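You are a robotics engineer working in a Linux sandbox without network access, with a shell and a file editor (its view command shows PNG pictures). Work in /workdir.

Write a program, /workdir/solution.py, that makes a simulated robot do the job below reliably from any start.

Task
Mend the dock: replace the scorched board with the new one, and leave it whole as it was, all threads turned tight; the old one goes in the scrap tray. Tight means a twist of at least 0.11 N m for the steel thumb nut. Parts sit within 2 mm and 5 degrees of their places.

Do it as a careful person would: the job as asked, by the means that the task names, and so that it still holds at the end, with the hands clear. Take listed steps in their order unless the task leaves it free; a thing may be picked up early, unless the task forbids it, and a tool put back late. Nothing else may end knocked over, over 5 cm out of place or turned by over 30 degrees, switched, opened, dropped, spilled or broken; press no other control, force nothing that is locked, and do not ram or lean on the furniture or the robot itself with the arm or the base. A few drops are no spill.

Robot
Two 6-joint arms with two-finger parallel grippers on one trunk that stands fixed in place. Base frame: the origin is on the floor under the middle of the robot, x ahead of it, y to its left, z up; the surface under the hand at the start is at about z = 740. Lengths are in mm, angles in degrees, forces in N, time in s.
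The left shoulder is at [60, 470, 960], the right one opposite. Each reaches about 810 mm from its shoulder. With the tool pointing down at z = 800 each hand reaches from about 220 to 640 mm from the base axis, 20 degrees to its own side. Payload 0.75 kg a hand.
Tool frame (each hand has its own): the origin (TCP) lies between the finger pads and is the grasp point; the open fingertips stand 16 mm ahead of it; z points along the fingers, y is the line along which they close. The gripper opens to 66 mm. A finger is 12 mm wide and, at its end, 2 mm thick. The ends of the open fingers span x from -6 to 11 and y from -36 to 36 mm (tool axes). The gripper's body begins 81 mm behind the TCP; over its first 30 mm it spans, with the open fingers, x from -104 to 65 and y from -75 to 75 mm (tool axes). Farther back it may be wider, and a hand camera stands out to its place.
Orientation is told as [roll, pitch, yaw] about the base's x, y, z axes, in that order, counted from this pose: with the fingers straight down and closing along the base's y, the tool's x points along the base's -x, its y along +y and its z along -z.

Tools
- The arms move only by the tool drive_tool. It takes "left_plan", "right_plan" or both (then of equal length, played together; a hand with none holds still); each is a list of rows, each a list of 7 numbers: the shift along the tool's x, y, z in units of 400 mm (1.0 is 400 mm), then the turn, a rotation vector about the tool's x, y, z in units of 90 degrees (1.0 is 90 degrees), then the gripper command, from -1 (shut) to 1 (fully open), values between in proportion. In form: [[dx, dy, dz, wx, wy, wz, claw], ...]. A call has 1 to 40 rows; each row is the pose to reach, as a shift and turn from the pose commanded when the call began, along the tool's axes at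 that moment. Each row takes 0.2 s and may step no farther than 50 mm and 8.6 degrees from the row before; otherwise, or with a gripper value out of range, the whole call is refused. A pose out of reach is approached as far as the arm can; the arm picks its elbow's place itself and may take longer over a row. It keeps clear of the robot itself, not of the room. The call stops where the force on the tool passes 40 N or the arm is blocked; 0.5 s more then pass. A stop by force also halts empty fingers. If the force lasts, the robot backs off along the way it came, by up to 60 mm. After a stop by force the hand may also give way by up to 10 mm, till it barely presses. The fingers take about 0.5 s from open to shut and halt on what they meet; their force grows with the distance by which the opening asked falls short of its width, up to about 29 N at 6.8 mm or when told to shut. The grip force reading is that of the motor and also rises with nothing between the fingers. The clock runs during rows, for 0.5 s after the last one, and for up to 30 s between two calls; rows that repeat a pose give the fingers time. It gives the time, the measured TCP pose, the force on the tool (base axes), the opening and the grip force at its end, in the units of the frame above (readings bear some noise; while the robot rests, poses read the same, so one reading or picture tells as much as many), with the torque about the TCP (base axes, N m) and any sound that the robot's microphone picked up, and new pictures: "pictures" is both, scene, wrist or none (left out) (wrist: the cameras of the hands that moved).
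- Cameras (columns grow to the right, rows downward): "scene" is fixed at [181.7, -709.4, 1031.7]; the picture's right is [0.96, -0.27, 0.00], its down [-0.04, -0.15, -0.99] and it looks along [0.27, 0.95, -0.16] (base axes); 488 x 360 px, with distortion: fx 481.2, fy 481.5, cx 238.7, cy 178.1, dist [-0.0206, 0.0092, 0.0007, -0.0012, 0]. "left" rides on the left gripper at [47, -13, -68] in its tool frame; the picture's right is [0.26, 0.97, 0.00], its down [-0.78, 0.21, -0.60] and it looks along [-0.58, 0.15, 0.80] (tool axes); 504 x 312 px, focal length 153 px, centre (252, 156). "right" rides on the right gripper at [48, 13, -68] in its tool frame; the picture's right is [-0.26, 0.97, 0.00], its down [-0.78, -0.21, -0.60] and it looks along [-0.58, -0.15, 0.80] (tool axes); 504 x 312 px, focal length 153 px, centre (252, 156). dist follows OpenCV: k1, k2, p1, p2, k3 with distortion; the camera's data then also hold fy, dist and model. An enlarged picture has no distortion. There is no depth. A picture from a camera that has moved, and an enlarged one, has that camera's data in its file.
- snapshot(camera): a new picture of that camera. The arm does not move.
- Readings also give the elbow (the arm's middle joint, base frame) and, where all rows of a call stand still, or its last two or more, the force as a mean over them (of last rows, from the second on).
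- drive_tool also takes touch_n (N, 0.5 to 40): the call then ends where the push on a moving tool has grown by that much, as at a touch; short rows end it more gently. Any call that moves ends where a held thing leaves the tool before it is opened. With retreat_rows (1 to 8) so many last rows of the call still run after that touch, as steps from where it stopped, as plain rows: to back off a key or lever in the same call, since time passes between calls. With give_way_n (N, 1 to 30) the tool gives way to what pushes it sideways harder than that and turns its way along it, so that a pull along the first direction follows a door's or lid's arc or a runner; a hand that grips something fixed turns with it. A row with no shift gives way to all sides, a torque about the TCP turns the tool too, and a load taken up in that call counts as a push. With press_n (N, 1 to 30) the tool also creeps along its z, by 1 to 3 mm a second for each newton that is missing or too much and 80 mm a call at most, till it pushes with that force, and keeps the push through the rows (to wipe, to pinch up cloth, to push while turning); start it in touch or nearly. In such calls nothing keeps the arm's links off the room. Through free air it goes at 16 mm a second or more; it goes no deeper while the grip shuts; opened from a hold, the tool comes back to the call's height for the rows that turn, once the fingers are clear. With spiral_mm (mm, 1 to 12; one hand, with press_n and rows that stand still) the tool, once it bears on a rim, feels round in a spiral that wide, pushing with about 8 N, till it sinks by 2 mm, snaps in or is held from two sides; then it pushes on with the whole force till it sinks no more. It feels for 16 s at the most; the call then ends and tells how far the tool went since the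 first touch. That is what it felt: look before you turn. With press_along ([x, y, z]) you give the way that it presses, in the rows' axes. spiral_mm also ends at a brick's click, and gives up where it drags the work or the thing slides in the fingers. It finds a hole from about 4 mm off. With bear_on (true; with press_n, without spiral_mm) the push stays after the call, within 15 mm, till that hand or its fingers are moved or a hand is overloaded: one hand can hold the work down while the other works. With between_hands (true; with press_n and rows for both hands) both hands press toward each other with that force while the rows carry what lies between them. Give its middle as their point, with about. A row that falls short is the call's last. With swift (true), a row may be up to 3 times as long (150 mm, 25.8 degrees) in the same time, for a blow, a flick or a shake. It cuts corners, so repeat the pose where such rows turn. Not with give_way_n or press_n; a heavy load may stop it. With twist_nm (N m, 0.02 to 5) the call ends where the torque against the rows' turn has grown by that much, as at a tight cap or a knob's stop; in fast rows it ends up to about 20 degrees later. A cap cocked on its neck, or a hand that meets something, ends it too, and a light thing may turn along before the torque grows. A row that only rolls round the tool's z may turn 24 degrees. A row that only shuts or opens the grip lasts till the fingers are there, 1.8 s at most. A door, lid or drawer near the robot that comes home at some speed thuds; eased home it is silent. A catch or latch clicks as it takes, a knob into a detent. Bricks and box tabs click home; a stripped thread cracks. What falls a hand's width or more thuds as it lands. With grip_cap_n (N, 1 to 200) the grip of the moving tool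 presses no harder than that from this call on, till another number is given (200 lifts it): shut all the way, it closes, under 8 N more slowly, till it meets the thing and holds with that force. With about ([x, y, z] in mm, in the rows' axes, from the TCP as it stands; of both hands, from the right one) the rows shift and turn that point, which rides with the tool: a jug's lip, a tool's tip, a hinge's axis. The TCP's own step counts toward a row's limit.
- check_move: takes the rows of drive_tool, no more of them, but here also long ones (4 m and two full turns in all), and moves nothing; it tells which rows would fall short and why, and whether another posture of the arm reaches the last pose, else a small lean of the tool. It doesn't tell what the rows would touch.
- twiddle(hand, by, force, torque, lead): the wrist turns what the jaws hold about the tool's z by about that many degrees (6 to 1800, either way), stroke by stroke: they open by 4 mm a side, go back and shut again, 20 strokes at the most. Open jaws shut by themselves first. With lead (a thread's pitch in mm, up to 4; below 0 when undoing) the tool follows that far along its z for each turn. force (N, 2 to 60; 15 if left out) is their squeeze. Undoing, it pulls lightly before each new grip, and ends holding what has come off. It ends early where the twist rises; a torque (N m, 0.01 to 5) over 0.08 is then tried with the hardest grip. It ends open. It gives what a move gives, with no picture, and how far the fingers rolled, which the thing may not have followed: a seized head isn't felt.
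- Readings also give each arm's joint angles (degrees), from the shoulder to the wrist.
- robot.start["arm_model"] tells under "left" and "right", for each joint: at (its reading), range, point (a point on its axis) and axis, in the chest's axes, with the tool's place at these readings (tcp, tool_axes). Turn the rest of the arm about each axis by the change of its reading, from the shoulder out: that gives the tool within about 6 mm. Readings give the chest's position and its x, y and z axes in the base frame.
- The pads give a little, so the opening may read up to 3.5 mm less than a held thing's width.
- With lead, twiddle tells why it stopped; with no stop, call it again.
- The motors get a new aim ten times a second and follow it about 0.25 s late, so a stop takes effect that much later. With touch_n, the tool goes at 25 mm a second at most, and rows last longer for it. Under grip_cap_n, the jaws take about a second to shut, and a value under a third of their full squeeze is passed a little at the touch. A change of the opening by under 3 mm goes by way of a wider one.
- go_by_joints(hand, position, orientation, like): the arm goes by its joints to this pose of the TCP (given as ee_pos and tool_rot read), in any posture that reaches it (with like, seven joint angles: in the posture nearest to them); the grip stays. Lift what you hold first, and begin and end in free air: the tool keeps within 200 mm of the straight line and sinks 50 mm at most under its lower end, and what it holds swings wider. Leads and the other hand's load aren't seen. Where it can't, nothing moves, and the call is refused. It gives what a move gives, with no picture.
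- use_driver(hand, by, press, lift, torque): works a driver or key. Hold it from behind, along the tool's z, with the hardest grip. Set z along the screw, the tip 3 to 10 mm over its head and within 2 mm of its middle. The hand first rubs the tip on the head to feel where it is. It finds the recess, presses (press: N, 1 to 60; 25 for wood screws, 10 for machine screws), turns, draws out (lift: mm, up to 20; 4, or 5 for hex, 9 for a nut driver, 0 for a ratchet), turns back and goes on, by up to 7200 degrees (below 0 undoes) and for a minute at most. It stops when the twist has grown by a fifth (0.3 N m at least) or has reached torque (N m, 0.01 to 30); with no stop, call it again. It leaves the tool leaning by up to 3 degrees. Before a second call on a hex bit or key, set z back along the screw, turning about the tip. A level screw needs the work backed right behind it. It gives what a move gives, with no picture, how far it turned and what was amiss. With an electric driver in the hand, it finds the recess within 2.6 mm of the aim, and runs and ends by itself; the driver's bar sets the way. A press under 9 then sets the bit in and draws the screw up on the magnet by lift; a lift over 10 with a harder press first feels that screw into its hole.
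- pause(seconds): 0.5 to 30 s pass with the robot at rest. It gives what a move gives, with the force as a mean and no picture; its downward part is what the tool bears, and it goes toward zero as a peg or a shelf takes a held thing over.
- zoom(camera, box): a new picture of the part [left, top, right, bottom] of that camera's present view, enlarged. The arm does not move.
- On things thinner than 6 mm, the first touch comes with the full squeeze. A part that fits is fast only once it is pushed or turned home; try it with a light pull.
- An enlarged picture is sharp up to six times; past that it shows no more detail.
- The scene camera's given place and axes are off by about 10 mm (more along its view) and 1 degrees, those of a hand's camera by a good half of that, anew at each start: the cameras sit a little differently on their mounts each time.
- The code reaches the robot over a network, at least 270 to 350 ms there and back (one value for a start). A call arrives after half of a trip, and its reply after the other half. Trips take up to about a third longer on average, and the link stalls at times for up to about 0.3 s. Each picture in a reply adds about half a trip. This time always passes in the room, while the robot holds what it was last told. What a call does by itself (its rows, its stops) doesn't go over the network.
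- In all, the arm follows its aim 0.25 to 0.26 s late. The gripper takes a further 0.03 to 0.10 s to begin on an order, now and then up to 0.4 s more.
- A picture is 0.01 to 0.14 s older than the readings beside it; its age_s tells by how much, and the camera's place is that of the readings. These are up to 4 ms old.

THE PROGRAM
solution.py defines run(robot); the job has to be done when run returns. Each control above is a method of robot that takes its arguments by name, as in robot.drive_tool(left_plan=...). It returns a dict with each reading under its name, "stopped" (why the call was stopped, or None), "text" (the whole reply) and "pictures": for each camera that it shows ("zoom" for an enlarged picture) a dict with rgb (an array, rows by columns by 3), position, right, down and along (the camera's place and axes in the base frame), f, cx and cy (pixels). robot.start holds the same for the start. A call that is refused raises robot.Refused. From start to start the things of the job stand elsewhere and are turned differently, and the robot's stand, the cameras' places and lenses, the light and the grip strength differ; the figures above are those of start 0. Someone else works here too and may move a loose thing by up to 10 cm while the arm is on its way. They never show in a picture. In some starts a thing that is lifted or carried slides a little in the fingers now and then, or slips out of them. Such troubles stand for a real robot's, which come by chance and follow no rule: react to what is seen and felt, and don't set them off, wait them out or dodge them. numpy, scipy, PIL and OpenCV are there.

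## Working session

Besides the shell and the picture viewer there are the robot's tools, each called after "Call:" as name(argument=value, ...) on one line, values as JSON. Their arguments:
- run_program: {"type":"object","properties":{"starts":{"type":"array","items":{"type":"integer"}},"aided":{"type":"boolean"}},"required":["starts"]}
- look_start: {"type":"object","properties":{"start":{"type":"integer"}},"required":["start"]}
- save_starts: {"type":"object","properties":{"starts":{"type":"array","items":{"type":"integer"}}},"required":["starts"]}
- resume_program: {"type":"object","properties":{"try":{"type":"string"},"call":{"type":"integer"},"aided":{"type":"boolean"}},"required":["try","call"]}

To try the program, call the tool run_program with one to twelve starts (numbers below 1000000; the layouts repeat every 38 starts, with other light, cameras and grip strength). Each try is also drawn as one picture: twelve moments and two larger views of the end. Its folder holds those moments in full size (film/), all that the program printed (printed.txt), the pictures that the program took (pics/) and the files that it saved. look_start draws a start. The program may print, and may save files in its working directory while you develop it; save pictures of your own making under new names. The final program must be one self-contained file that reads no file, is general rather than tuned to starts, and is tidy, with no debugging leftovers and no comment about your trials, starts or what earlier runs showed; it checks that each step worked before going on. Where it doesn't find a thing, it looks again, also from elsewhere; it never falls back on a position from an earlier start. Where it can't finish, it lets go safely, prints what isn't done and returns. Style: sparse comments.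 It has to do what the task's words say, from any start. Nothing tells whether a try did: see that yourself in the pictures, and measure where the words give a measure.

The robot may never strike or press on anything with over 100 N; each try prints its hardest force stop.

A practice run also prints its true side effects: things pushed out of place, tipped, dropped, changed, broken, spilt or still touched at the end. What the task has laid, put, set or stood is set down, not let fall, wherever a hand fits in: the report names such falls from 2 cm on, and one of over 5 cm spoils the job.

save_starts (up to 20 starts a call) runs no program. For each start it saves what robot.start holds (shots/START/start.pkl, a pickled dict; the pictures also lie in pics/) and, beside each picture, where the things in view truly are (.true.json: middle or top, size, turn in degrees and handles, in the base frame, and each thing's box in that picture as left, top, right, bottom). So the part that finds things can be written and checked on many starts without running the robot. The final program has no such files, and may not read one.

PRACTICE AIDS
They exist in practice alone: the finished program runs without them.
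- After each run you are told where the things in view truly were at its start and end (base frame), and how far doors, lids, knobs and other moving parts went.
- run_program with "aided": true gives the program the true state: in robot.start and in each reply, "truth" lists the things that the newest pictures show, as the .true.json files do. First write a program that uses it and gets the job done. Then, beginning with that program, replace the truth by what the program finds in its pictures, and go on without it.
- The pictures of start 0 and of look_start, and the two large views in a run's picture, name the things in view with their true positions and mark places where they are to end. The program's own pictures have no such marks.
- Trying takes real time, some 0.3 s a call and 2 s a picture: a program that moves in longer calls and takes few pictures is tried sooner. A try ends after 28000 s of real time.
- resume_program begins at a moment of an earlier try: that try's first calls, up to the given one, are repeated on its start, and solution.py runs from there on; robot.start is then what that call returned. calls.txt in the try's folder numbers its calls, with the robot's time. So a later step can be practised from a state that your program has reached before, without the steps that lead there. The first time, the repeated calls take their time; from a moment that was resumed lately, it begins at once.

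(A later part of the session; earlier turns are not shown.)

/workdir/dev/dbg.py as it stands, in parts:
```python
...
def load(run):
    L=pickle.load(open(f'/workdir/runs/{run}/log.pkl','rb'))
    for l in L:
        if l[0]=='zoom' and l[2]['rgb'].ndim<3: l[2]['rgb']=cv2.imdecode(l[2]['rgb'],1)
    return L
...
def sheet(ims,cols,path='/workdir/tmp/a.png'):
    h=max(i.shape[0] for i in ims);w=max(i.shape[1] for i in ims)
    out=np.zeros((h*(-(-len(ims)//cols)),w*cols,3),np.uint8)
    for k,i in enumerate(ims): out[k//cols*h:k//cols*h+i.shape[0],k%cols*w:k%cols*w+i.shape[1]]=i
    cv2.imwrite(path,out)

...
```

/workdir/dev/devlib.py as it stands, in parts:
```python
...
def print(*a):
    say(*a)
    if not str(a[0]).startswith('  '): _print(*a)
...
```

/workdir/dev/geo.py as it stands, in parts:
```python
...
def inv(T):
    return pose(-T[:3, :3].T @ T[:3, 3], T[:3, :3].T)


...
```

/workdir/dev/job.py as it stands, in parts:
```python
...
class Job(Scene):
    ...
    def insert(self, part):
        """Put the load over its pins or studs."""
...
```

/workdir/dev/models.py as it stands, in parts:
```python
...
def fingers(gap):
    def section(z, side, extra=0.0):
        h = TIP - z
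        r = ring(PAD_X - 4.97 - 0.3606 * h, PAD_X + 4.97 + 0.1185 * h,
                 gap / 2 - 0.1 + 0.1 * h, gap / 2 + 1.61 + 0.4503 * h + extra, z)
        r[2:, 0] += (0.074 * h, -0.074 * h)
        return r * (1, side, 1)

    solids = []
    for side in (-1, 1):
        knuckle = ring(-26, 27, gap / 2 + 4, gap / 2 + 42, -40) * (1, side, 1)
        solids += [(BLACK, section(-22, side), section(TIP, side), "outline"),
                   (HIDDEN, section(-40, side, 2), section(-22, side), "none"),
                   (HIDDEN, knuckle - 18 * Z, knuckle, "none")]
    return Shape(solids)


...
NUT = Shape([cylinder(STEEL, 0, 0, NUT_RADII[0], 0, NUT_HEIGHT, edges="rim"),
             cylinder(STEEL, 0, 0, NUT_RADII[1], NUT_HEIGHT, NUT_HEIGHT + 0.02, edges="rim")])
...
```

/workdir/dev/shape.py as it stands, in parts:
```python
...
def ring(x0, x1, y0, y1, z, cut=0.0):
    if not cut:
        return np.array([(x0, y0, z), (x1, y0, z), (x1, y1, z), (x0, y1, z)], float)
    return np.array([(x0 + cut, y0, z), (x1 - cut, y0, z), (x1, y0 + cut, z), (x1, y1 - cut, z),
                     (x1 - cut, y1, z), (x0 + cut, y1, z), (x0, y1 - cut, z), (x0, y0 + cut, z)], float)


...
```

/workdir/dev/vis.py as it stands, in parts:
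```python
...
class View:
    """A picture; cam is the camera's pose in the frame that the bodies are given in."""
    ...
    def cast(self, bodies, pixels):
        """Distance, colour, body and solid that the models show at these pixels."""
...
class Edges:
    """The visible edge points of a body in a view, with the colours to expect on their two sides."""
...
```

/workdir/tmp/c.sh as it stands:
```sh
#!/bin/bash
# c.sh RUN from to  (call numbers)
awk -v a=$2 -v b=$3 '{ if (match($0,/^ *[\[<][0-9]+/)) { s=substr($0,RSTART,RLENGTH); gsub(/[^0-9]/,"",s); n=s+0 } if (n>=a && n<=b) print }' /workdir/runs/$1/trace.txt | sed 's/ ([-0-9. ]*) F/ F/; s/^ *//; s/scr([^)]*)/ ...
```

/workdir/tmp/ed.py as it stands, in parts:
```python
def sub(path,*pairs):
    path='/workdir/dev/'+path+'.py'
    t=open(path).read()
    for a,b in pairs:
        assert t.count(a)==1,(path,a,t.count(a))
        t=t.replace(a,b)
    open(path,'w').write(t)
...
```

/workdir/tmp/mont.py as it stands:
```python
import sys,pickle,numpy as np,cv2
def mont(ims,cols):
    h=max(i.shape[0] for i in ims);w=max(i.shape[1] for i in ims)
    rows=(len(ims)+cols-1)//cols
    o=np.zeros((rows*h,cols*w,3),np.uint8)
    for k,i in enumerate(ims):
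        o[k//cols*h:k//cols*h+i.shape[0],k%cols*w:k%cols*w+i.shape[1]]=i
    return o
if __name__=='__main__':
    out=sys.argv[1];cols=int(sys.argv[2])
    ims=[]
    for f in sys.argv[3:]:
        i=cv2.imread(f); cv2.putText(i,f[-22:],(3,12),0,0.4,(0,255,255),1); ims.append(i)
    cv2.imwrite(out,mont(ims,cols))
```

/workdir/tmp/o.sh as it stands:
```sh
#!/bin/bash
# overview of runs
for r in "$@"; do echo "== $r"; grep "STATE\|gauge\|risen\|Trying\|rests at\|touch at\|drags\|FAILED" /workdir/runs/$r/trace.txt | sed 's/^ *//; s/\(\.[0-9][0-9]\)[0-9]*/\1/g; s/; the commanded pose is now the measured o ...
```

```bash
cd /workdir; for r in runs/057* runs/063*; do echo -n "$(basename $r): "; grep -h "gauge" $r/trace.txt | sed 's/ *gauge //; s/ of /\//' | tr '\n' ' '; echo; done; cat tmp/ln.py
```

```text
057_start194: -0.4/0.0 4.7/4.7 0.1/0.0 4.7/4.7 4.7/4.8 -0.3/0.0 -0.2/0.0 4.9/4.8 0.1/0.0 -0.0/0.0 
057_start196: -0.3/0.0 4.5/4.7 0.1/0.0 5.3/4.7 5.0/4.8 0.3/0.0 0.1/0.0 4.8/4.8 -0.0/0.0 -0.5/0.0 
057_start208: -0.3/0.0 4.6/4.7 -0.2/0.0 4.8/4.7 4.2/4.8 -0.1/0.0 0.1/0.0 4.7/4.8 -0.2/0.0 -0.2/0.0 
057_start210: -0.1/0.0 5.1/4.7 0.7/0.0 5.1/4.7 5.5/4.8 0.3/0.0 0.6/0.0 5.0/4.8 0.2/0.0 0.5/0.0 
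057_start211: 0.5/0.0 5.0/4.7 0.5/0.0 4.0/4.7 4.8/4.8 0.2/0.0 0.4/0.0 5.3/4.8 0.5/0.0 0.3/0.0 
057_start213: -0.2/0.0 4.4/4.7 0.2/0.0 4.7/4.7 4.7/4.8 0.7/0.0 0.4/0.0 4.3/4.8 -0.5/0.0 -0.4/0.0 
057_start215: 0.1/0.0 4.6/4.7 0.2/0.0 4.8/4.7 
057_start217: 0.2/0.0 4.3/4.7 0.7/0.0 5.8/4.7 4.7/4.8 1.2/0.0 1.5/0.0 1.2/0.0 1.3/0.9 1.4/0.0 1.3/0.0 1.3/0.0 0.8/1.0 1.3/0.0 0.6/0.0 1.3/0.0 0.1/0.0 4.8/4.8 -0.1/0.0 0.0/0.0 
057_start218: 0.1/0.0 4.8/4.7 -0.1/0.0 4.5/4.7 4.5/4.8 0.0/0.0 0.1/0.0 4.8/4.8 -0.2/0.0 -0.5/0.0 
057_start219: -0.3/0.0 3.8/4.7 3.9/4.7 -0.6/0.0 4.3/4.7 5.0/4.8 -0.1/0.0 -1.1/0.0 4.6/4.8 -0.5/0.0 -0.7/0.0 
057_start220: 0.2/0.0 4.9/4.7 -0.4/0.0 4.5/4.7 4.9/4.8 0.2/0.0 0.7/0.0 5.0/4.8 -0.3/0.0 -0.2/0.0 
057_start221: 0.5/0.0 5.6/4.7 0.7/0.0 4.9/4.7 5.1/4.8 0.5/0.0 0.2/0.0 5.7/4.8 0.9/0.0 0.9/0.0 
063_start266: 0.2/0.0 5.2/4.7 -0.2/0.0 4.3/4.7 4.6/4.8 0.2/0.0 0.0/0.0 4.9/4.8 0.4/0.0 0.2/0.0 
063_start268: 0.3/0.0 4.6/4.7 0.0/0.0 4.5/4.7 4.8/4.8 -0.2/0.0 0.3/0.0 4.4/4.8 -0.9/0.0 -0.4/0.0 
063_start275: 0.6/0.0 4.7/4.7 0.1/0.0 4.6/4.7 4.8/4.8 0.0/0.0 0.0/0.0 4.6/4.8 -0.3/0.0 0.3/0.0 
063_start281: 0.8/0.0 5.1/4.7 0.3/0.0 4.5/4.7 4.8/4.8 0.2/0.0 0.4/0.0 4.5/4.8 0.1/0.0 -0.3/0.0 
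063_start282: -0.5/0.0 4.2/4.7 0.2/0.0 4.4/4.7 4.5/4.8 -0.1/0.0 0.5/0.0 4.1/4.8 -0.1/0.0 -0.6/0.0 
063_start288: -0.4/0.0 4.2/4.7 -0.1/0.0 4.6/4.7 4.5/4.8 -0.4/0.0 -0.1/0.0 4.7/4.8 -0.5/0.0 -0.0/0.0 
063_start290: -0.4/0.0 4.1/4.7 -0.3/0.0 4.8/4.7 4.6/4.8 -0.3/0.0 -0.6/0.0 4.5/4.8 -0.3/0.0 -0.5/0.0 
063_start291: 0.2/0.0 4.6/4.7 0.0/0.0 4.2/4.7 4.5/4.8 -0.4/0.0 -0.1/0.0 4.2/4.8 -0.4/0.0 0.1/0.0 
063_start293: 0.0/0.0 4.4/4.7 0.7/0.0 4.9/4.7 4.1/4.8 -0.0/0.0 -0.2/0.0 4.7/4.8 -0.1/0.0 0.1/0.0 
063_start298: 0.8/0.0 4.8/4.7 0.5/0.0 4.8/4.7 4.9/4.8 0.1/0.0 0.2/0.0 4.5/4.8 1.5/0.0 0.1/1.1 -0.1/0.0 -0.0/0.0 
063_start301: 0.0/0.0 4.7/4.7 -0.4/0.0 4.6/4.7 4.9/4.8 0.1/0.0 0.1/0.0 4.7/4.8 0.2/0.0 0.3/0.0 
063_start303: 0.4/0.0 4.6/4.7 -0.0/0.0 4.9/4.7 4.9/4.8 0.1/0.0 -0.0/0.0 4.7/4.8 -0.7/0.0 -0.7/0.0 
import glob,re,sys
for f in sorted(sum((glob.glob(f'/workdir/runs/{p}*/trace.txt') for p in sys.argv[1:]),[])):
    out=[]
    for step in open(f).read().split('STEP ')[1:]:
        m=re.findall(r'stroke (-?\d+) lean (\d+)\n.*bas\(\d+ -?\d+ (\d+);-?\d+,(\d+)\)',step)
        if m and max(int(x[1]) for x in m)>=7: out.append('L%d:'%max(int(x[1]) for x in m)+''.join(x[3] if int(x[3])<10 else 'X' for x in m))
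    if out: print(f.split('/')[-2],*out)
```

```bash
cd /workdir; tmp/o.sh 063_start275; tmp/c.sh 063_start275 290 345 170; cat runs/063_start275/printed.txt | tail -20
```

```text
== 063_start275
 S50:1 t64.4
 S50:2 t64.4
gauge 0.6 of 0.0|gauge 4.7 of 4.7|risen 75 0|touch at 0.2| S185:3 t287.4
gauge 0.1 of 0.0|gauge 4.6 of 4.7|risen 200 0|touch at -6.1| S335:4 t522.0
touch at 0.3| S372:5 t577.0
drags 0.80 0.83 0.24|drags 0.77 0.44 12.64|touch at 0.5| S415:6 t639.8
rests at [[-0.8,-0.3,0.5],[-0.9,-0.3,0.6]]| S454:7 t699.1
rests at [[0.3,-0.1,0.4],[-0.0,-0.1,0.3]]| S495:8 t756.9
rests at [[0.8,0.3,-0.8]]|gauge 4.8 of 4.8|gauge 0.0 of 0.0|gauge 0.0 of 0.0| S652:9 t1004.3
rests at [[0.4,0.2,0.7]]|gauge 4.6 of 4.8|gauge -0.3 of 0.0|gauge 0.3 of 0.0| S800:10 t1238.4

[290] 465.6 r (480.8 2.3 786.1) e(-0.4 -0.2 -0.2) F(-0.3 -0.3 0.5) Tz -0.03 q7 -26.7 gap 21.6
[291] 467.1 r (481.3 1.6 794.8) e(0.1 -0.9 -3.1) F(3.2 3.5 -2.5) Tz -0.01 q7 -26.7 gap 21.6
[292] 469.0 r (483.0 0.6 795.2) e(-0.1 -0.3 -1.4) F(5.4 7.4 -2.7) Tz -0.01 q7 28.5 gap 21.6
[293] 470.4 r (483.8 0.4 790.7) e(0.7 -0.4 1.1) F(-1.6 -0.8 1.9) Tz -0.01 q7 28.9 gap 21.6
[294] 471.5 r (483.9 0.8 786.6) e(0.8 0.0 -0.0) F(-0.4 -1.2 0.9) Tz 0.01 q7 28.9 gap 21.6
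[295] 473.3 r (483.0 0.8 785.9) e(-0.0 0.0 -0.7) F(1.0 2.1 0.4) Tz 0.01 q7 29.0 gap 13.4
[296] 477.3 r (481.8 2.8 786.1) e(0.6 0.3 -0.2) F(0.4 0.4 -0.2) Tz -0.01 q7 -26.5 gap 13.4
stroke 45 lean 17
TRUE new(320 12 748;143,0) cov(480 -56 768;-90,0) ste(480 0 790;-42,1) ste(373 -98 745;-40,0) bas(480 -55 766;-90,0) 
[298] 479.1 r (481.4 2.3 786.0) e(0.2 -0.2 -0.4) F(-0.7 -0.8 0.1) Tz 0.0 q7 -26.5 gap 12.9
[299] 480.2 r (481.2 2.6 787.0) e(-0.1 0.1 0.6) F(2.3 2.7 0.1) Tz 0.03 q7 -26.7 gap 12.9
[300] 481.4 r (481.0 2.3 787.9) e(-0.3 -0.3 -0.5) F(3.7 3.7 -1.6) Tz 0.01 q7 -26.5 gap 12.9
[301] 482.7 r (481.3 2.0 788.4) e(0.0 -0.6 -2.0) F(3.4 3.9 -4.2) Tz -0.01 q7 -26.5 gap 12.9
[302] 483.9 r (481.0 1.7 788.8) e(-0.2 -0.9 -3.6) F(2.0 2.8 -2.9) Tz 0.02 q7 -26.5 gap 12.9
[303] 485.1 r (481.5 2.1 791.6) e(0.3 -0.5 -2.8) F(1.0 1.3 -3.3) Tz -0.01 q7 -26.5 gap 12.9
[304] 486.4 r (481.0 2.0 793.1) e(-0.2 -0.6 -3.3) F(2.0 1.7 -3.3) Tz -0.02 q7 -26.5 gap 12.9
[305] 487.6 r (483.8 3.5 800.0) e(2.5 0.9 1.7) F(4.6 4.0 -2.6) Tz 0.02 q7 -26.1 gap 12.9
[306] 488.8 r (483.7 3.2 802.1) e(2.4 0.6 1.8) F(8.2 8.5 -3.2) Tz 0.0 q7 -26.2 gap 12.9
risen 200 0
TRUE new(320 12 748;143,0) cov(480 -56 768;-90,0) ste(483 1 806;-42,2) ste(373 -98 745;-40,0) bas(480 -55 766;-90,0) 
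[308] 490.8 r (481.7 1.9 809.3) e(0.5 -0.7 -0.9) F(1.4 0.6 -3.9) Tz 0.0 q7 -26.2 gap 12.9
<309> NUT 0.00 0.00 at (481.0 -1.1 807.1) 48.1 tilt 0.1 moved (0.0 0.0 0.0) (0.0 0.0 0.0)
<310> NUT 0.76 0.72 at (478.5 -3.0 801.3) 48.1 tilt 6.2 moved (-2.5 -2.1 -6.1) (-4.5 4.4 0.0)
plan thumb nut right cost 1.7 lean 23 [310. -64. 740.] 58 True
[311] 493.2 r (481.7 2.1 815.8) e(0.5 -0.5 -1.4) F(2.4 1.8 -3.5) Tz 0.01 q7 -26.0 gap 12.9
[312] 496.6 r (314.3 -58.9 815.8) e(2.2 0.5 -1.1) F(3.3 4.7 -2.9) Tz 0.04 q7 -35.3 gap 12.9
bare 49 0
[314] 498.1 r (313.7 -59.5 815.7) e(1.6 -0.2 -1.2) F(3.1 4.5 -3.5) Tz 0.02 q7 -35.3 gap 12.9
[315] 500.4 r (312.4 -57.9 774.1) e(0.4 1.5 -0.8) F(0.5 1.0 2.3) Tz 0.07 q7 -39.1 gap 12.9
<316> NUT 0.64 0.59 at (310.9 -62.8 764.7) 58.5 tilt 0.3 moved (0.3 0.1 -0.1) (0.1 -0.1 0.0)
<317> NUT 0.61 0.51 at (311.4 -61.7 763.1) 58.5 tilt 0.2 moved (0.8 1.3 -1.5) (0.1 0.4 -0.0)
<318> NUT 0.68 0.64 at (312.0 -61.6 763.5) 58.5 tilt 2.9 moved (1.4 1.5 -1.0) (2.4 -1.8 0.0)
[319] 503.3 r (310.4 -59.7 768.7) e(-0.5 0.8 -1.1) F(-2.6 -4.0 -0.1) Tz -0.06 q7 -36.4 gap 12.9
[320] 505.0 r (310.4 -59.6 759.1) e(-0.5 0.9 -0.6) F(-1.5 -2.8 2.1) Tz 0.07 q7 -37.3 gap 12.9
[321] 506.2 r (311.2 -58.9 758.4) e(0.3 1.6 0.6) F(-0.8 -1.9 1.0) Tz 0.05 q7 -37.5 gap 12.9
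[322] 507.4 r (311.2 -58.8 756.3) e(0.3 1.7 0.5) F(-2.1 -3.1 1.7) Tz 0.07 q7 -37.6 gap 12.9
[323] 508.7 r (311.2 -58.7 754.7) e(0.3 1.8 0.9) F(-1.6 -2.0 1.3) Tz 0.08 q7 -37.8 gap 12.9
[324] 509.9 r (311.8 -59.1 752.0) e(0.9 1.4 0.2) F(-2.4 -1.7 2.4) Tz 0.05 q7 -38.2 gap 12.9
[325] 511.2 r (311.9 -59.2 750.6) e(1.0 1.3 0.8) F(-2.3 -2.5 2.7) Tz 0.04 q7 -38.2 gap 12.9
[326] 512.4 r (311.8 -58.9 748.4) e(0.9 1.6 0.6) F(-1.4 -2.3 2.0) Tz 0.08 q7 -38.3 gap 12.9
[327] 513.7 r (311.9 -58.9 746.4) e(1.0 1.6 0.6) F(-1.5 -1.7 2.0) Tz 0.09 q7 -38.5 gap 12.9
[328] 514.9 r (312.0 -58.8 744.5) e(1.1 1.7 0.7) F(-1.2 -1.9 2.3) Tz 0.09 q7 -38.7 gap 12.9
[329] 516.1 r (312.2 -58.7 743.6) e(1.3 1.8 1.8) F(-2.2 -2.9 3.7) Tz 0.07 q7 -38.9 gap 12.9
[330] 517.3 r (312.6 -57.8 743.7) e(1.6 2.7 3.9) F(-2.3 -3.8 6.5) Tz 0.07 q7 -39.1 gap 12.9
touch at -6.1
[331] 518.4 r (312.5 -57.6 749.8) e(1.5 2.9 0.0) F(1.6 2.2 -0.6) Tz 0.04 q7 -39.7 gap 12.9
[332] 519.8 r (313.6 -57.9 750.1) e(2.6 2.6 0.3) F(1.0 0.9 -1.7) Tz 0.03 q7 -39.7 gap 25.8
[333] 522.0 r (313.4 -58.0 777.0) e(2.5 2.5 1.2) F(1.7 1.0 -3.9) Tz -0.06 q7 -37.3 gap 25.8
<334> NUT 0.50 0.50 at (311.8 -61.6 739.9) 58.3 tilt 0.0 moved (0.1 -0.3 -0.1) (0.0 -0.0 -0.0)
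<335> NUT 0.69 0.49 at (313.9 -57.4 742.2) 58.3 tilt 0.0 moved (2.2 3.9 2.2) (0.0 -0.0 -0.0)
STATE 335 4 522.0
TRUE new(320 12 748;143,0) cov(480 -56 768;-90,0) ste(313 -60 745;-32,0) ste(373 -98 745;-40,0) bas(480 -55 766;-90,0) 
STEP lift off the cover
plan cover right cost 2.7 lean 12 [ 454. -272.  740.] -90 True
[336] 526.0 r (311.2 -61.0 815.2) e(0.3 -0.5 -0.8) F(0.8 0.7 -4.0) Tz -0.03 q7 -33.9 gap 25.8
[337] 528.5 r (460.4 -91.3 835.3) e(-0.1 -0.4 -1.1) F(-5.0 -4.2 0.2) Tz -0.05 q7 -53.4 gap 65.8
<338> FITTED_COVER 0.97 0.87 at (480.7 -56.4 751.4) -90.0 tilt 0.3 moved (0.2 -1.0 -0.6) (-0.3 -0.1 -0.4)
[339] 530.9 r (480.2 -50.1 813.8) e(-0.3 1.4 -2.2) F(-5.9 -6.2 0.0) Tz -0.02 q7 -49.6 gap 65.8
[340] 532.9 r (479.9 -50.7 788.2) e(-0.6 0.8 -1.6) F(1.3 1.1 1.7) Tz 0.01 q7 -50.3 gap 65.8
<341> FITTED_COVER 1.00 1.00 at (480.2 -56.3 752.6) -90.1 tilt 0.2 moved (-0.3 -0.3 0.6) (-0.1 0.2 -0.1)
[342] 534.8 r (480.1 -50.5 784.8) e(-0.3 1.2 -1.0) F(0.2 0.9 2.5) Tz 0.07 q7 -50.3 gap 65.8
[343] 536.1 r (480.0 -52.2 779.8) e(-0.4 -0.5 -2.0) F(-0.7 -0.8 1.3) Tz 0.0 q7 -50.5 gap 65.8
<344> FITTED_COVER 0.99 0.99 at (480.2 -56.2 751.9) -90.1 tilt 0.1 moved (-0.1 -0.0 -0.1) (-0.0 0.0 -0.0)
[345] 537.8 r (480.0 -52.0 778.4) e(-0.3 -0.3 -2.4) F(-3.7 -2.5 1.3) Tz 0.03 q7 -50.5 gap 65.8
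A thumb nut is down and has borne 0.13 N m.
A thumb nut is down and has borne 0.21 N m.
```

```bash
cd /workdir/dev; python3 ../tmp/g.py 3 1 063_start275 307 309 310 316 334 335; cat ../tmp/g.py
```

```text
# plain pictures with only the best fit
import sys; sys.path.insert(0,'/workdir/dev')
from dbg import *
import models
from models import *
cols=int(sys.argv[1]); sc=float(sys.argv[2]); ims=[]; L=None
for a in sys.argv[3:]:
    if '_' in a: L=load(a); continue
    raw=a.endswith('r'); i=int(a.rstrip('r')); l=L[i-1]
    if l[0]!='zoom': print(i,'no zoom'); continue
    v=View(l[2],l[4]@l[3]['mount'],l[3]['tint']); fits=[]; txt=str(i)
    for f in sorted(l[3]['fits'],key=lambda f:-f['score'])[:0 if raw else 1]:
        s=getattr(models,f['shape']); oth=[(fingers(l[3]['gap']),l[4])]+[(getattr(models,n),t) for n,t in f['others'] if hasattr(models,n)]
        e=Edges(v,s,f['found'],oth,3); txt+=' %s %.2f %.2f'%(f['shape'],f['score'],f['support'])
        if not len(e.pixel): continue
        off,q=e.search(2); F=Fit(f['found']); F.matches=[(e,e.pixel+e.normal*off[:,None],q)]; fits.append(F)
    ims.append(draw(v,fits,sc=sc,text=txt))
sheet(ims,cols)
```

View /workdir/tmp/a.png

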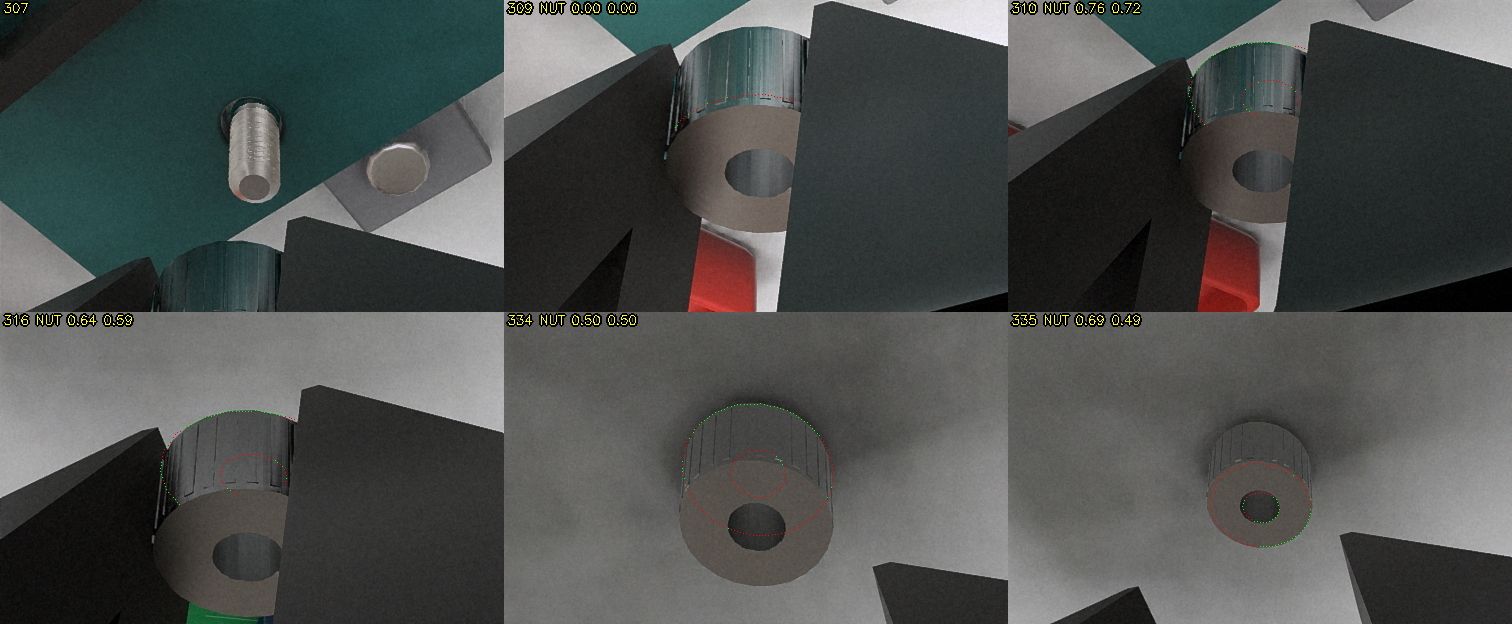

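```bash
cd /workdir/dev; cat dbg.py | head -80; grep mount ../runs/063_start275/trace.txt; cat > ../tmp/q1.py <<'E'
import sys; sys.path.insert(0,'/workdir/dev')
from dbg import *
import models
from models import *
L=load('063_start275')
ims=[]
for i in (309,316):
    l=L[i-1]; v=View(l[2],l[4]@l[3]['mount'],l[3]['tint'],2)
    f=l[3]['fits'][0]
    print(f['gain'],f['doubt'],inv(l[4])@f['T'])
    oth=[(fingers(l[3]['gap']),l[4])]
    e=Edges(v,NUT,f['T'],oth,5); print(len(e.pixel))
    px=np.mgrid[0:v.size[0],0:v.size[1]].T
    d,c,b,s=v.cast([(NUT,f['T'])]+oth,px.reshape(-1,2))
    im=((b+1)*60+(s+1)*12).reshape(px.shape[:2]).astype(np.uint8)
    ims.append(cv2.resize(np.hstack([cv2.applyColorMap(im,cv2.COLORMAP_JET),np.clip(v.rgb[...,::-1],0,255).astype(np.uint8)]),None,fx=2,fy=2))
cv2.imwrite('/workdir/tmp/a.png',np.vstack(ims))
E
python3 ../tmp/q1.py
```

```text
from vis import *
import sys,pickle,glob
sys.path.insert(0,'/workdir/tmp')
from mont import mont
np.set_printoptions(precision=2,suppress=True,linewidth=200)
def draw(view,fits=(),bodies=(),sc=1,text=''):
    im=cv2.resize(np.clip(view.rgb,0,255).astype(np.uint8)[:,:,::-1],None,fx=sc,fy=sc,interpolation=cv2.INTER_CUBIC)
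    def dot(p,c):
        p=(p+0.5)*sc-0.5
        if sc>1: cv2.circle(im,(int(p[0]*16),int(p[1]*16)),12,c,-1,cv2.LINE_AA,4)
        elif 0<=p[0]<im.shape[1]-1 and 0<=p[1]<im.shape[0]-1: im[int(p[1]+.5),int(p[0]+.5)]=c
    for i,(s,T) in enumerate(bodies):
        for p in Edges(view,s,T,[b for j,b in enumerate(bodies) if j!=i],3).pixel: dot(p,(255,0,255))
    for f in fits:
        for e,tg,q in f.matches:
            if e.view is not view: continue
            px=view.project(apply(f.T,e.points));r=((px-tg)*e.normal).sum(1)
            for p,a,b in zip(px,r,q): dot(p,(0,255,0) if abs(a)<1.2 and b>.15 else (0,0,255))
    cv2.putText(im,text,(3,12),0,0.42,(0,0,0),3);cv2.putText(im,text,(3,12),0,0.42,(0,255,255),1)
    return im
def bundle(build,par,obs,free=None,reach=3,prior=1.0):
    """obs: list of (list of (view,kwargs,others)), T; one GN step on par, poses marginalised"""
    keys=list(free or par); H=np.eye(len(keys))*prior; g=np.zeros(len(keys)); cache={}
    def shapes(kw):
        k=tuple(kw.items())
        if k not in cache: cache[k]=[build(**par,**kw)]+[build(**{**par,n:par[n]+1e-3},**kw) for n in keys]
        return cache[k]
    allr=[];sc=[]
    for o in obs:
        T=o['T']
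        for it in range(2):
            Js=[];rs=[];ws=[]
            for v,kw,oth in o['views']:
                S=shapes(kw);e=Edges(v,S[0],T,oth,3)
                if not len(e.pixel): continue
                off,q=e.search(reach);tg=e.pixel+e.normal*off[:,None]
                res=lambda s,T:((v.project(apply(T,s.at(e.edge,e.t)))-tg)*e.normal).sum(1)
                r=res(S[0],T)
                Js.append(np.stack([(res(S[0],T@pose(d[:3]*.01,rot(d[3:]*.01)))-r)/.01 for d in np.eye(6)]+[(res(s,T)-r)/1e-3 for s in S[1:]],1))
                rs.append(r);ws.append(q*np.clip(1-(r/(reach*1.0))**2,0,1)**2)
            J=np.vstack(Js);r=np.concatenate(rs);w=np.concatenate(ws)
            A=J.T@(J*w[:,None]);b=J.T@(w*r)
            pr=np.array(o.get('prior',[1e-3]*6));aw=inv(o.get('T0',T))@T
            A[:6,:6]+=np.diag(pr);b[:6]+=pr*np.r_[aw[:3,3],rotvec(aw)]
            Ai=np.linalg.inv(A[:6,:6]);d=-Ai@b[:6]
            if it==0: T=T@pose(d[:3],rot(d[3:]))
        o['tmp']=(T,Ai,A[:6,6:],b[:6])
        H+=A[6:,6:]-A[6:,:6]@Ai@A[:6,6:];g+=b[6:]-A[6:,:6]@Ai@b[:6]
        allr.append(np.sqrt((w*r*r).sum()/w.sum()));sc.append(((abs(r)<1.2)&(w>.1)).mean());o['score']=sc[-1]
    dp=-np.linalg.solve(H,g)
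    for o in obs:
        T,Ai,B,b=o['tmp'];d=-Ai@(b+B@dp);o['T']=T@pose(d[:3],rot(d[3:]))
    par=dict(par)
    for k,x in zip(keys,dp): par[k]=round(float(par[k]+x),3)
    print('rms %.3f score %.3f'%(np.mean(allr),np.mean(sc)))
    return par
def load(run):
    L=pickle.load(open(f'/workdir/runs/{run}/log.pkl','rb'))
    for l in L:
        if l[0]=='zoom' and l[2]['rgb'].ndim<3: l[2]['rgb']=cv2.imdecode(l[2]['rgb'],1)
    return L
def view_of(l):
    return View(l[2],l[3]['mount'],l[3]['tint'])
def sheet(ims,cols,path='/workdir/tmp/a.png'):
    h=max(i.shape[0] for i in ims);w=max(i.shape[1] for i in ims)
    out=np.zeros((h*(-(-len(ims)//cols)),w*cols,3),np.uint8)
    for k,i in enumerate(ims): out[k//cols*h:k//cols*h+i.shape[0],k%cols*w:k%cols*w+i.shape[1]]=i
    cv2.imwrite(path,out)

def rect(view,T,z,xr,yr,s=5,grid=10):
    xs=np.arange(xr[0],xr[1],1/s);ys=np.arange(yr[1],yr[0],-1/s)
    P=np.stack([*np.meshgrid(xs,ys),np.full((len(ys),len(xs)),float(z))],-1)
    px=view.project(apply(T,P)).astype(np.float32)
    im=cv2.remap(np.clip(view.rgb,0,255).astype(np.uint8)[:,:,::-1],px[...,0],px[...,1],cv2.INTER_CUBIC)
    for x in range(int(np.ceil(xr[0]/grid))*grid,int(xr[1]),grid):
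        cv2.putText(im,str(x),(int((x-xr[0])*s)-8,10),0,.33,(0,255,255),1)
        for y in range(int(np.ceil(yr[0]/grid))*grid,int(yr[1]),grid):
            cv2.drawMarker(im,(int((x-xr[0])*s),int((yr[1]-y)*s)),(0,0,255),cv2.MARKER_CROSS,5)
            cv2.putText(im,str(y),(0,int((yr[1]-y)*s)+3),0,.33,(0,255,255),1)
    return im
    mount 1.0 0.9999998754594369 [ 13.06  -7.5  -11.52] [ 0.22 -0.28  0.55]
    mount 0.993103448275862 0.9878520633749001 [-5.5   1.82  4.25] [ 0.14 -0.62  1.18]
  [619] 957.9 r (481.7 1.4 783.2) e(-1.3 0.4 -1.6) (-0.8 0.7 6.3) F(-5.2 -5.8 -0.2) Tz -0.04 q7 21.1 gap 12.9 stopped in row 15 (right hand): the torque grew by the amount asked
  [639] 986.8 r (480.6 1.5 783.2) e(-2.4 0.5 -1.5) (-1.2 -0.6 42.8) F(-3.6 -4.4 0.0) Tz -0.04 q7 -23.7 gap 12.9 stopped in row 3 (right hand): the torque grew by the amount asked
  [778] 1205.8 r (481.1 -104.4 782.2) e(-1.1 1.0 -0.3) (-0.2 -0.2 22.8) F(3.5 2.5 1.4) Tz -0.07 q7 1.2 gap 12.9 stopped in row 9 (right hand): the torque grew by the amount asked
  [787] 1221.1 r (482.2 -104.0 782.3) e(0.1 1.4 -0.2) (0.0 -0.1 13.8) F(3.7 3.0 1.9) Tz -0.02 q7 10.0 gap 12.9 stopped in row 13 (right hand): the torque grew by the amount asked
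1 [2.   2.   2.   1.   3.   0.01] [[-0.88 -0.37 -0.29  3.47]
 [-0.38  0.92 -0.01  0.  ]
 [ 0.27  0.1  -0.96 17.24]
 [ 0.    0.    0.    1.  ]]
12
2 [2.   2.   2.   1.   3.   0.01] [[-0.85 -0.37 -0.38  7.93]
 [-0.38  0.92 -0.05  1.75]
 [ 0.38  0.1  -0.92 22.24]
 [ 0.    0.    0.    1.  ]]
32
```

View /workdir/tmp/a.png

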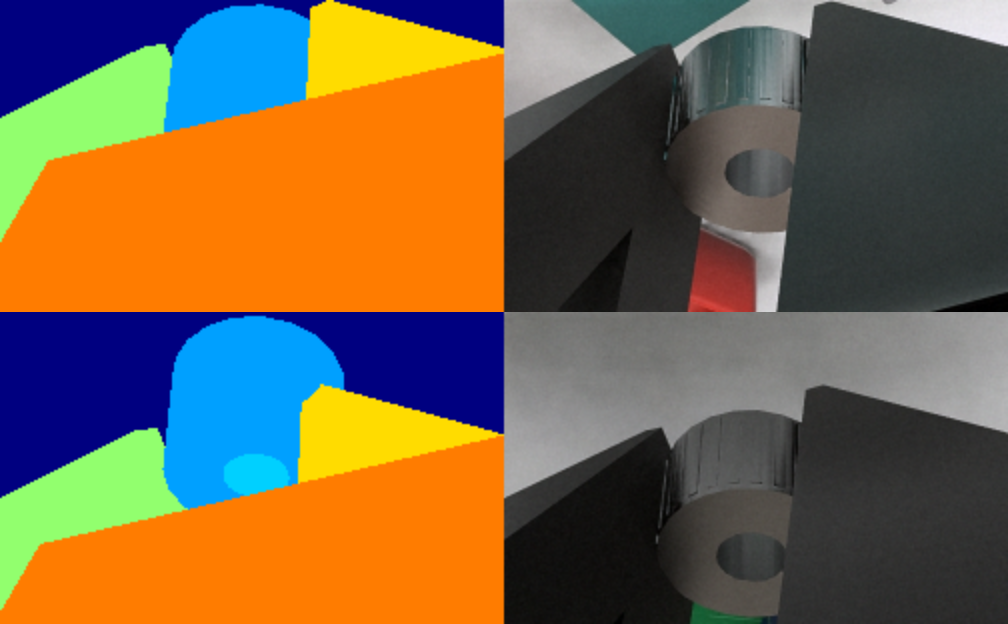

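```bash
cd /workdir/dev; grep -h "^    mount" ../runs/0[456]*/trace.txt | sed 's/.*\[ *\([-0-9. ]*\)\] \[.*/\1/' | python3 -c "
import sys,numpy as np
a=np.array([[float(x) for x in l.split()] for l in sys.stdin]); print(len(a),a.mean(0),a.std(0),a.min(0),a.max(0))"
cat > ../tmp/q2.py <<'E'
import sys; sys.path.insert(0,'/workdir/dev')
from dbg import *
import models
from models import *
ims=[]
for run in sys.argv[1:]:
  L=load(run); seen=set()
  for i,l in enumerate(L):
    if l[0]!='zoom' or l[2]['f']>200: continue
    key=(l[1],round(l[3]['gap']/8))
    if key in seen: continue
    seen.add(key)
    v=View(l[2],l[4]@l[3]['mount'],l[3]['tint'])
    px=np.mgrid[0:v.size[0],0:v.size[1]].T
    d,c,b,s=v.cast([(fingers(l[3]['gap']),l[4])],px.reshape(-1,2))
    s=(s+1).reshape(px.shape[:2]).astype(np.uint8)
    im=(255*np.clip(v.rgb[...,::-1]/255,0,1)**0.6).astype(np.uint8)
    im[cv2.Canny(s*40,10,20)>0]=(0,0,255)
    cv2.putText(im,f'{run} {i+1} {l[1]} {l[3]["gap"]} {l[3]["mount"][:3,3].round()}',(3,12),0,0.42,(0,255,255),1)
    ims.append(im)
sheet(ims[:9],3)
E
python3 ../tmp/q2.py 063_start275 063_start298
```

```text
112 [ 0.21330357 -0.01473214  0.4875    ] [4.80967819 3.54804447 5.5499967 ] [-10.6   -7.71 -12.77] [13.55 11.82 13.84]
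```

View /workdir/tmp/a.png

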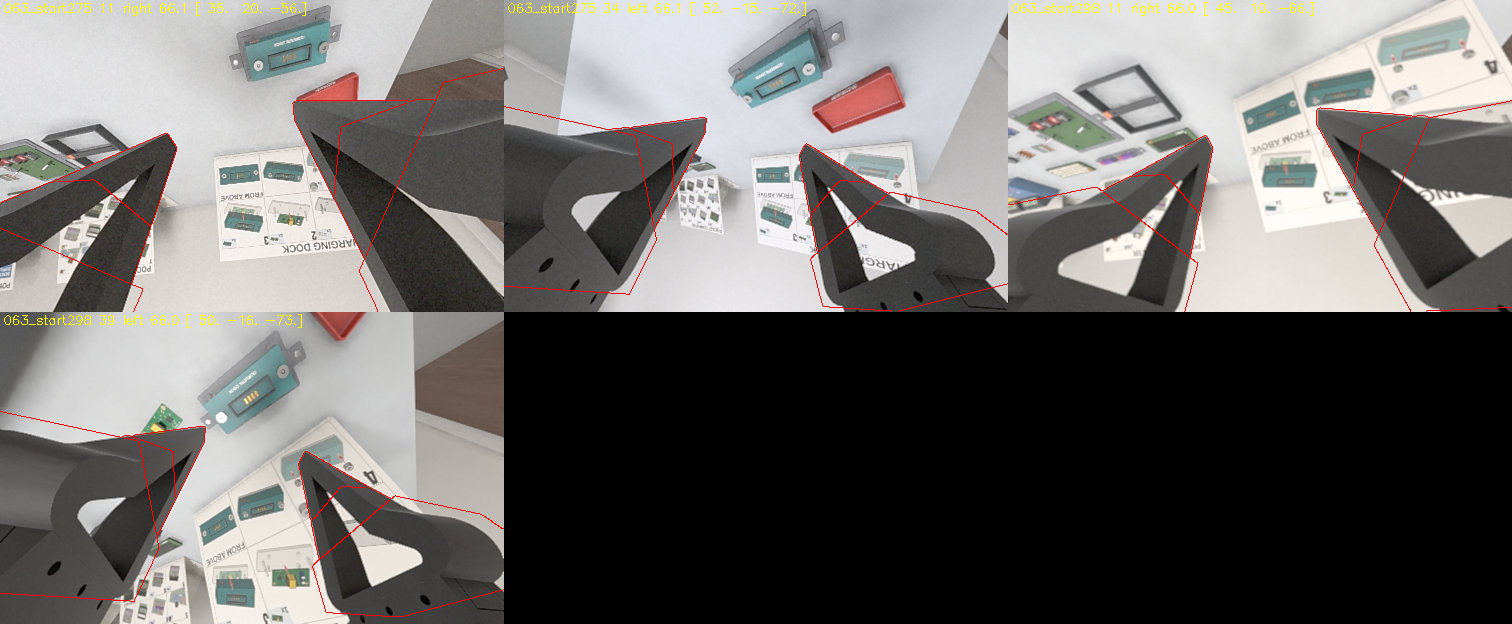

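```bash
cd /workdir/tmp; cat ed.py; python3 - <<'E'
from ed import *
sub('models',("""        knuckle = ring(-26, 27, gap / 2 + 4, gap / 2 + 42, -40) * (1, side, 1)
""","""        knuckle = (np.array([(-26, 4, -40), (15, 6, -40), (21, 42, -40), (-26, 42, -40)]) + gap / 2 * Y) * (1, side, 1)
"""))
E
cd ../dev; python3 ../tmp/q2.py 063_start275 063_start298 063_start281 063_start282 063_start288; cp ../tmp/a.png ../tmp/b.png; python3 ../tmp/q1.py
```

```text
def sub(path,*pairs):
    path='/workdir/dev/'+path+'.py'
    t=open(path).read()
    for a,b in pairs:
        assert t.count(a)==1,(path,a,t.count(a))
        t=t.replace(a,b)
    open(path,'w').write(t)
def method(path,name,text):
    """replace a whole def"""
    import re
    path='/workdir/dev/'+path+'.py'
    t=open(path).read()+'\n\n    def END'
    m=list(re.finditer(r'(?ms)^    def %s\(.*?(?=\n+(?:    def |    @|class |def |# -))'%name,t)); assert len(m)==1,(name,len(m))
    a,b=m[0].span()
    t=t[:a]+text.strip('\n')+t[b:] if text else t[:a].rstrip('\n')+t[b:]
    open(path,'w').write(t[:-len('\n\n    def END')])
1 [2.   2.   2.   1.   3.   0.01] [[-0.88 -0.37 -0.29  3.47]
 [-0.38  0.92 -0.01  0.  ]
 [ 0.27  0.1  -0.96 17.24]
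 [ 0.    0.    0.    1.  ]]
48
2 [2.   2.   2.   1.   3.   0.01] [[-0.85 -0.37 -0.38  7.93]
 [-0.38  0.92 -0.05  1.75]
 [ 0.38  0.1  -0.92 22.24]
 [ 0.    0.    0.    1.  ]]
47
```

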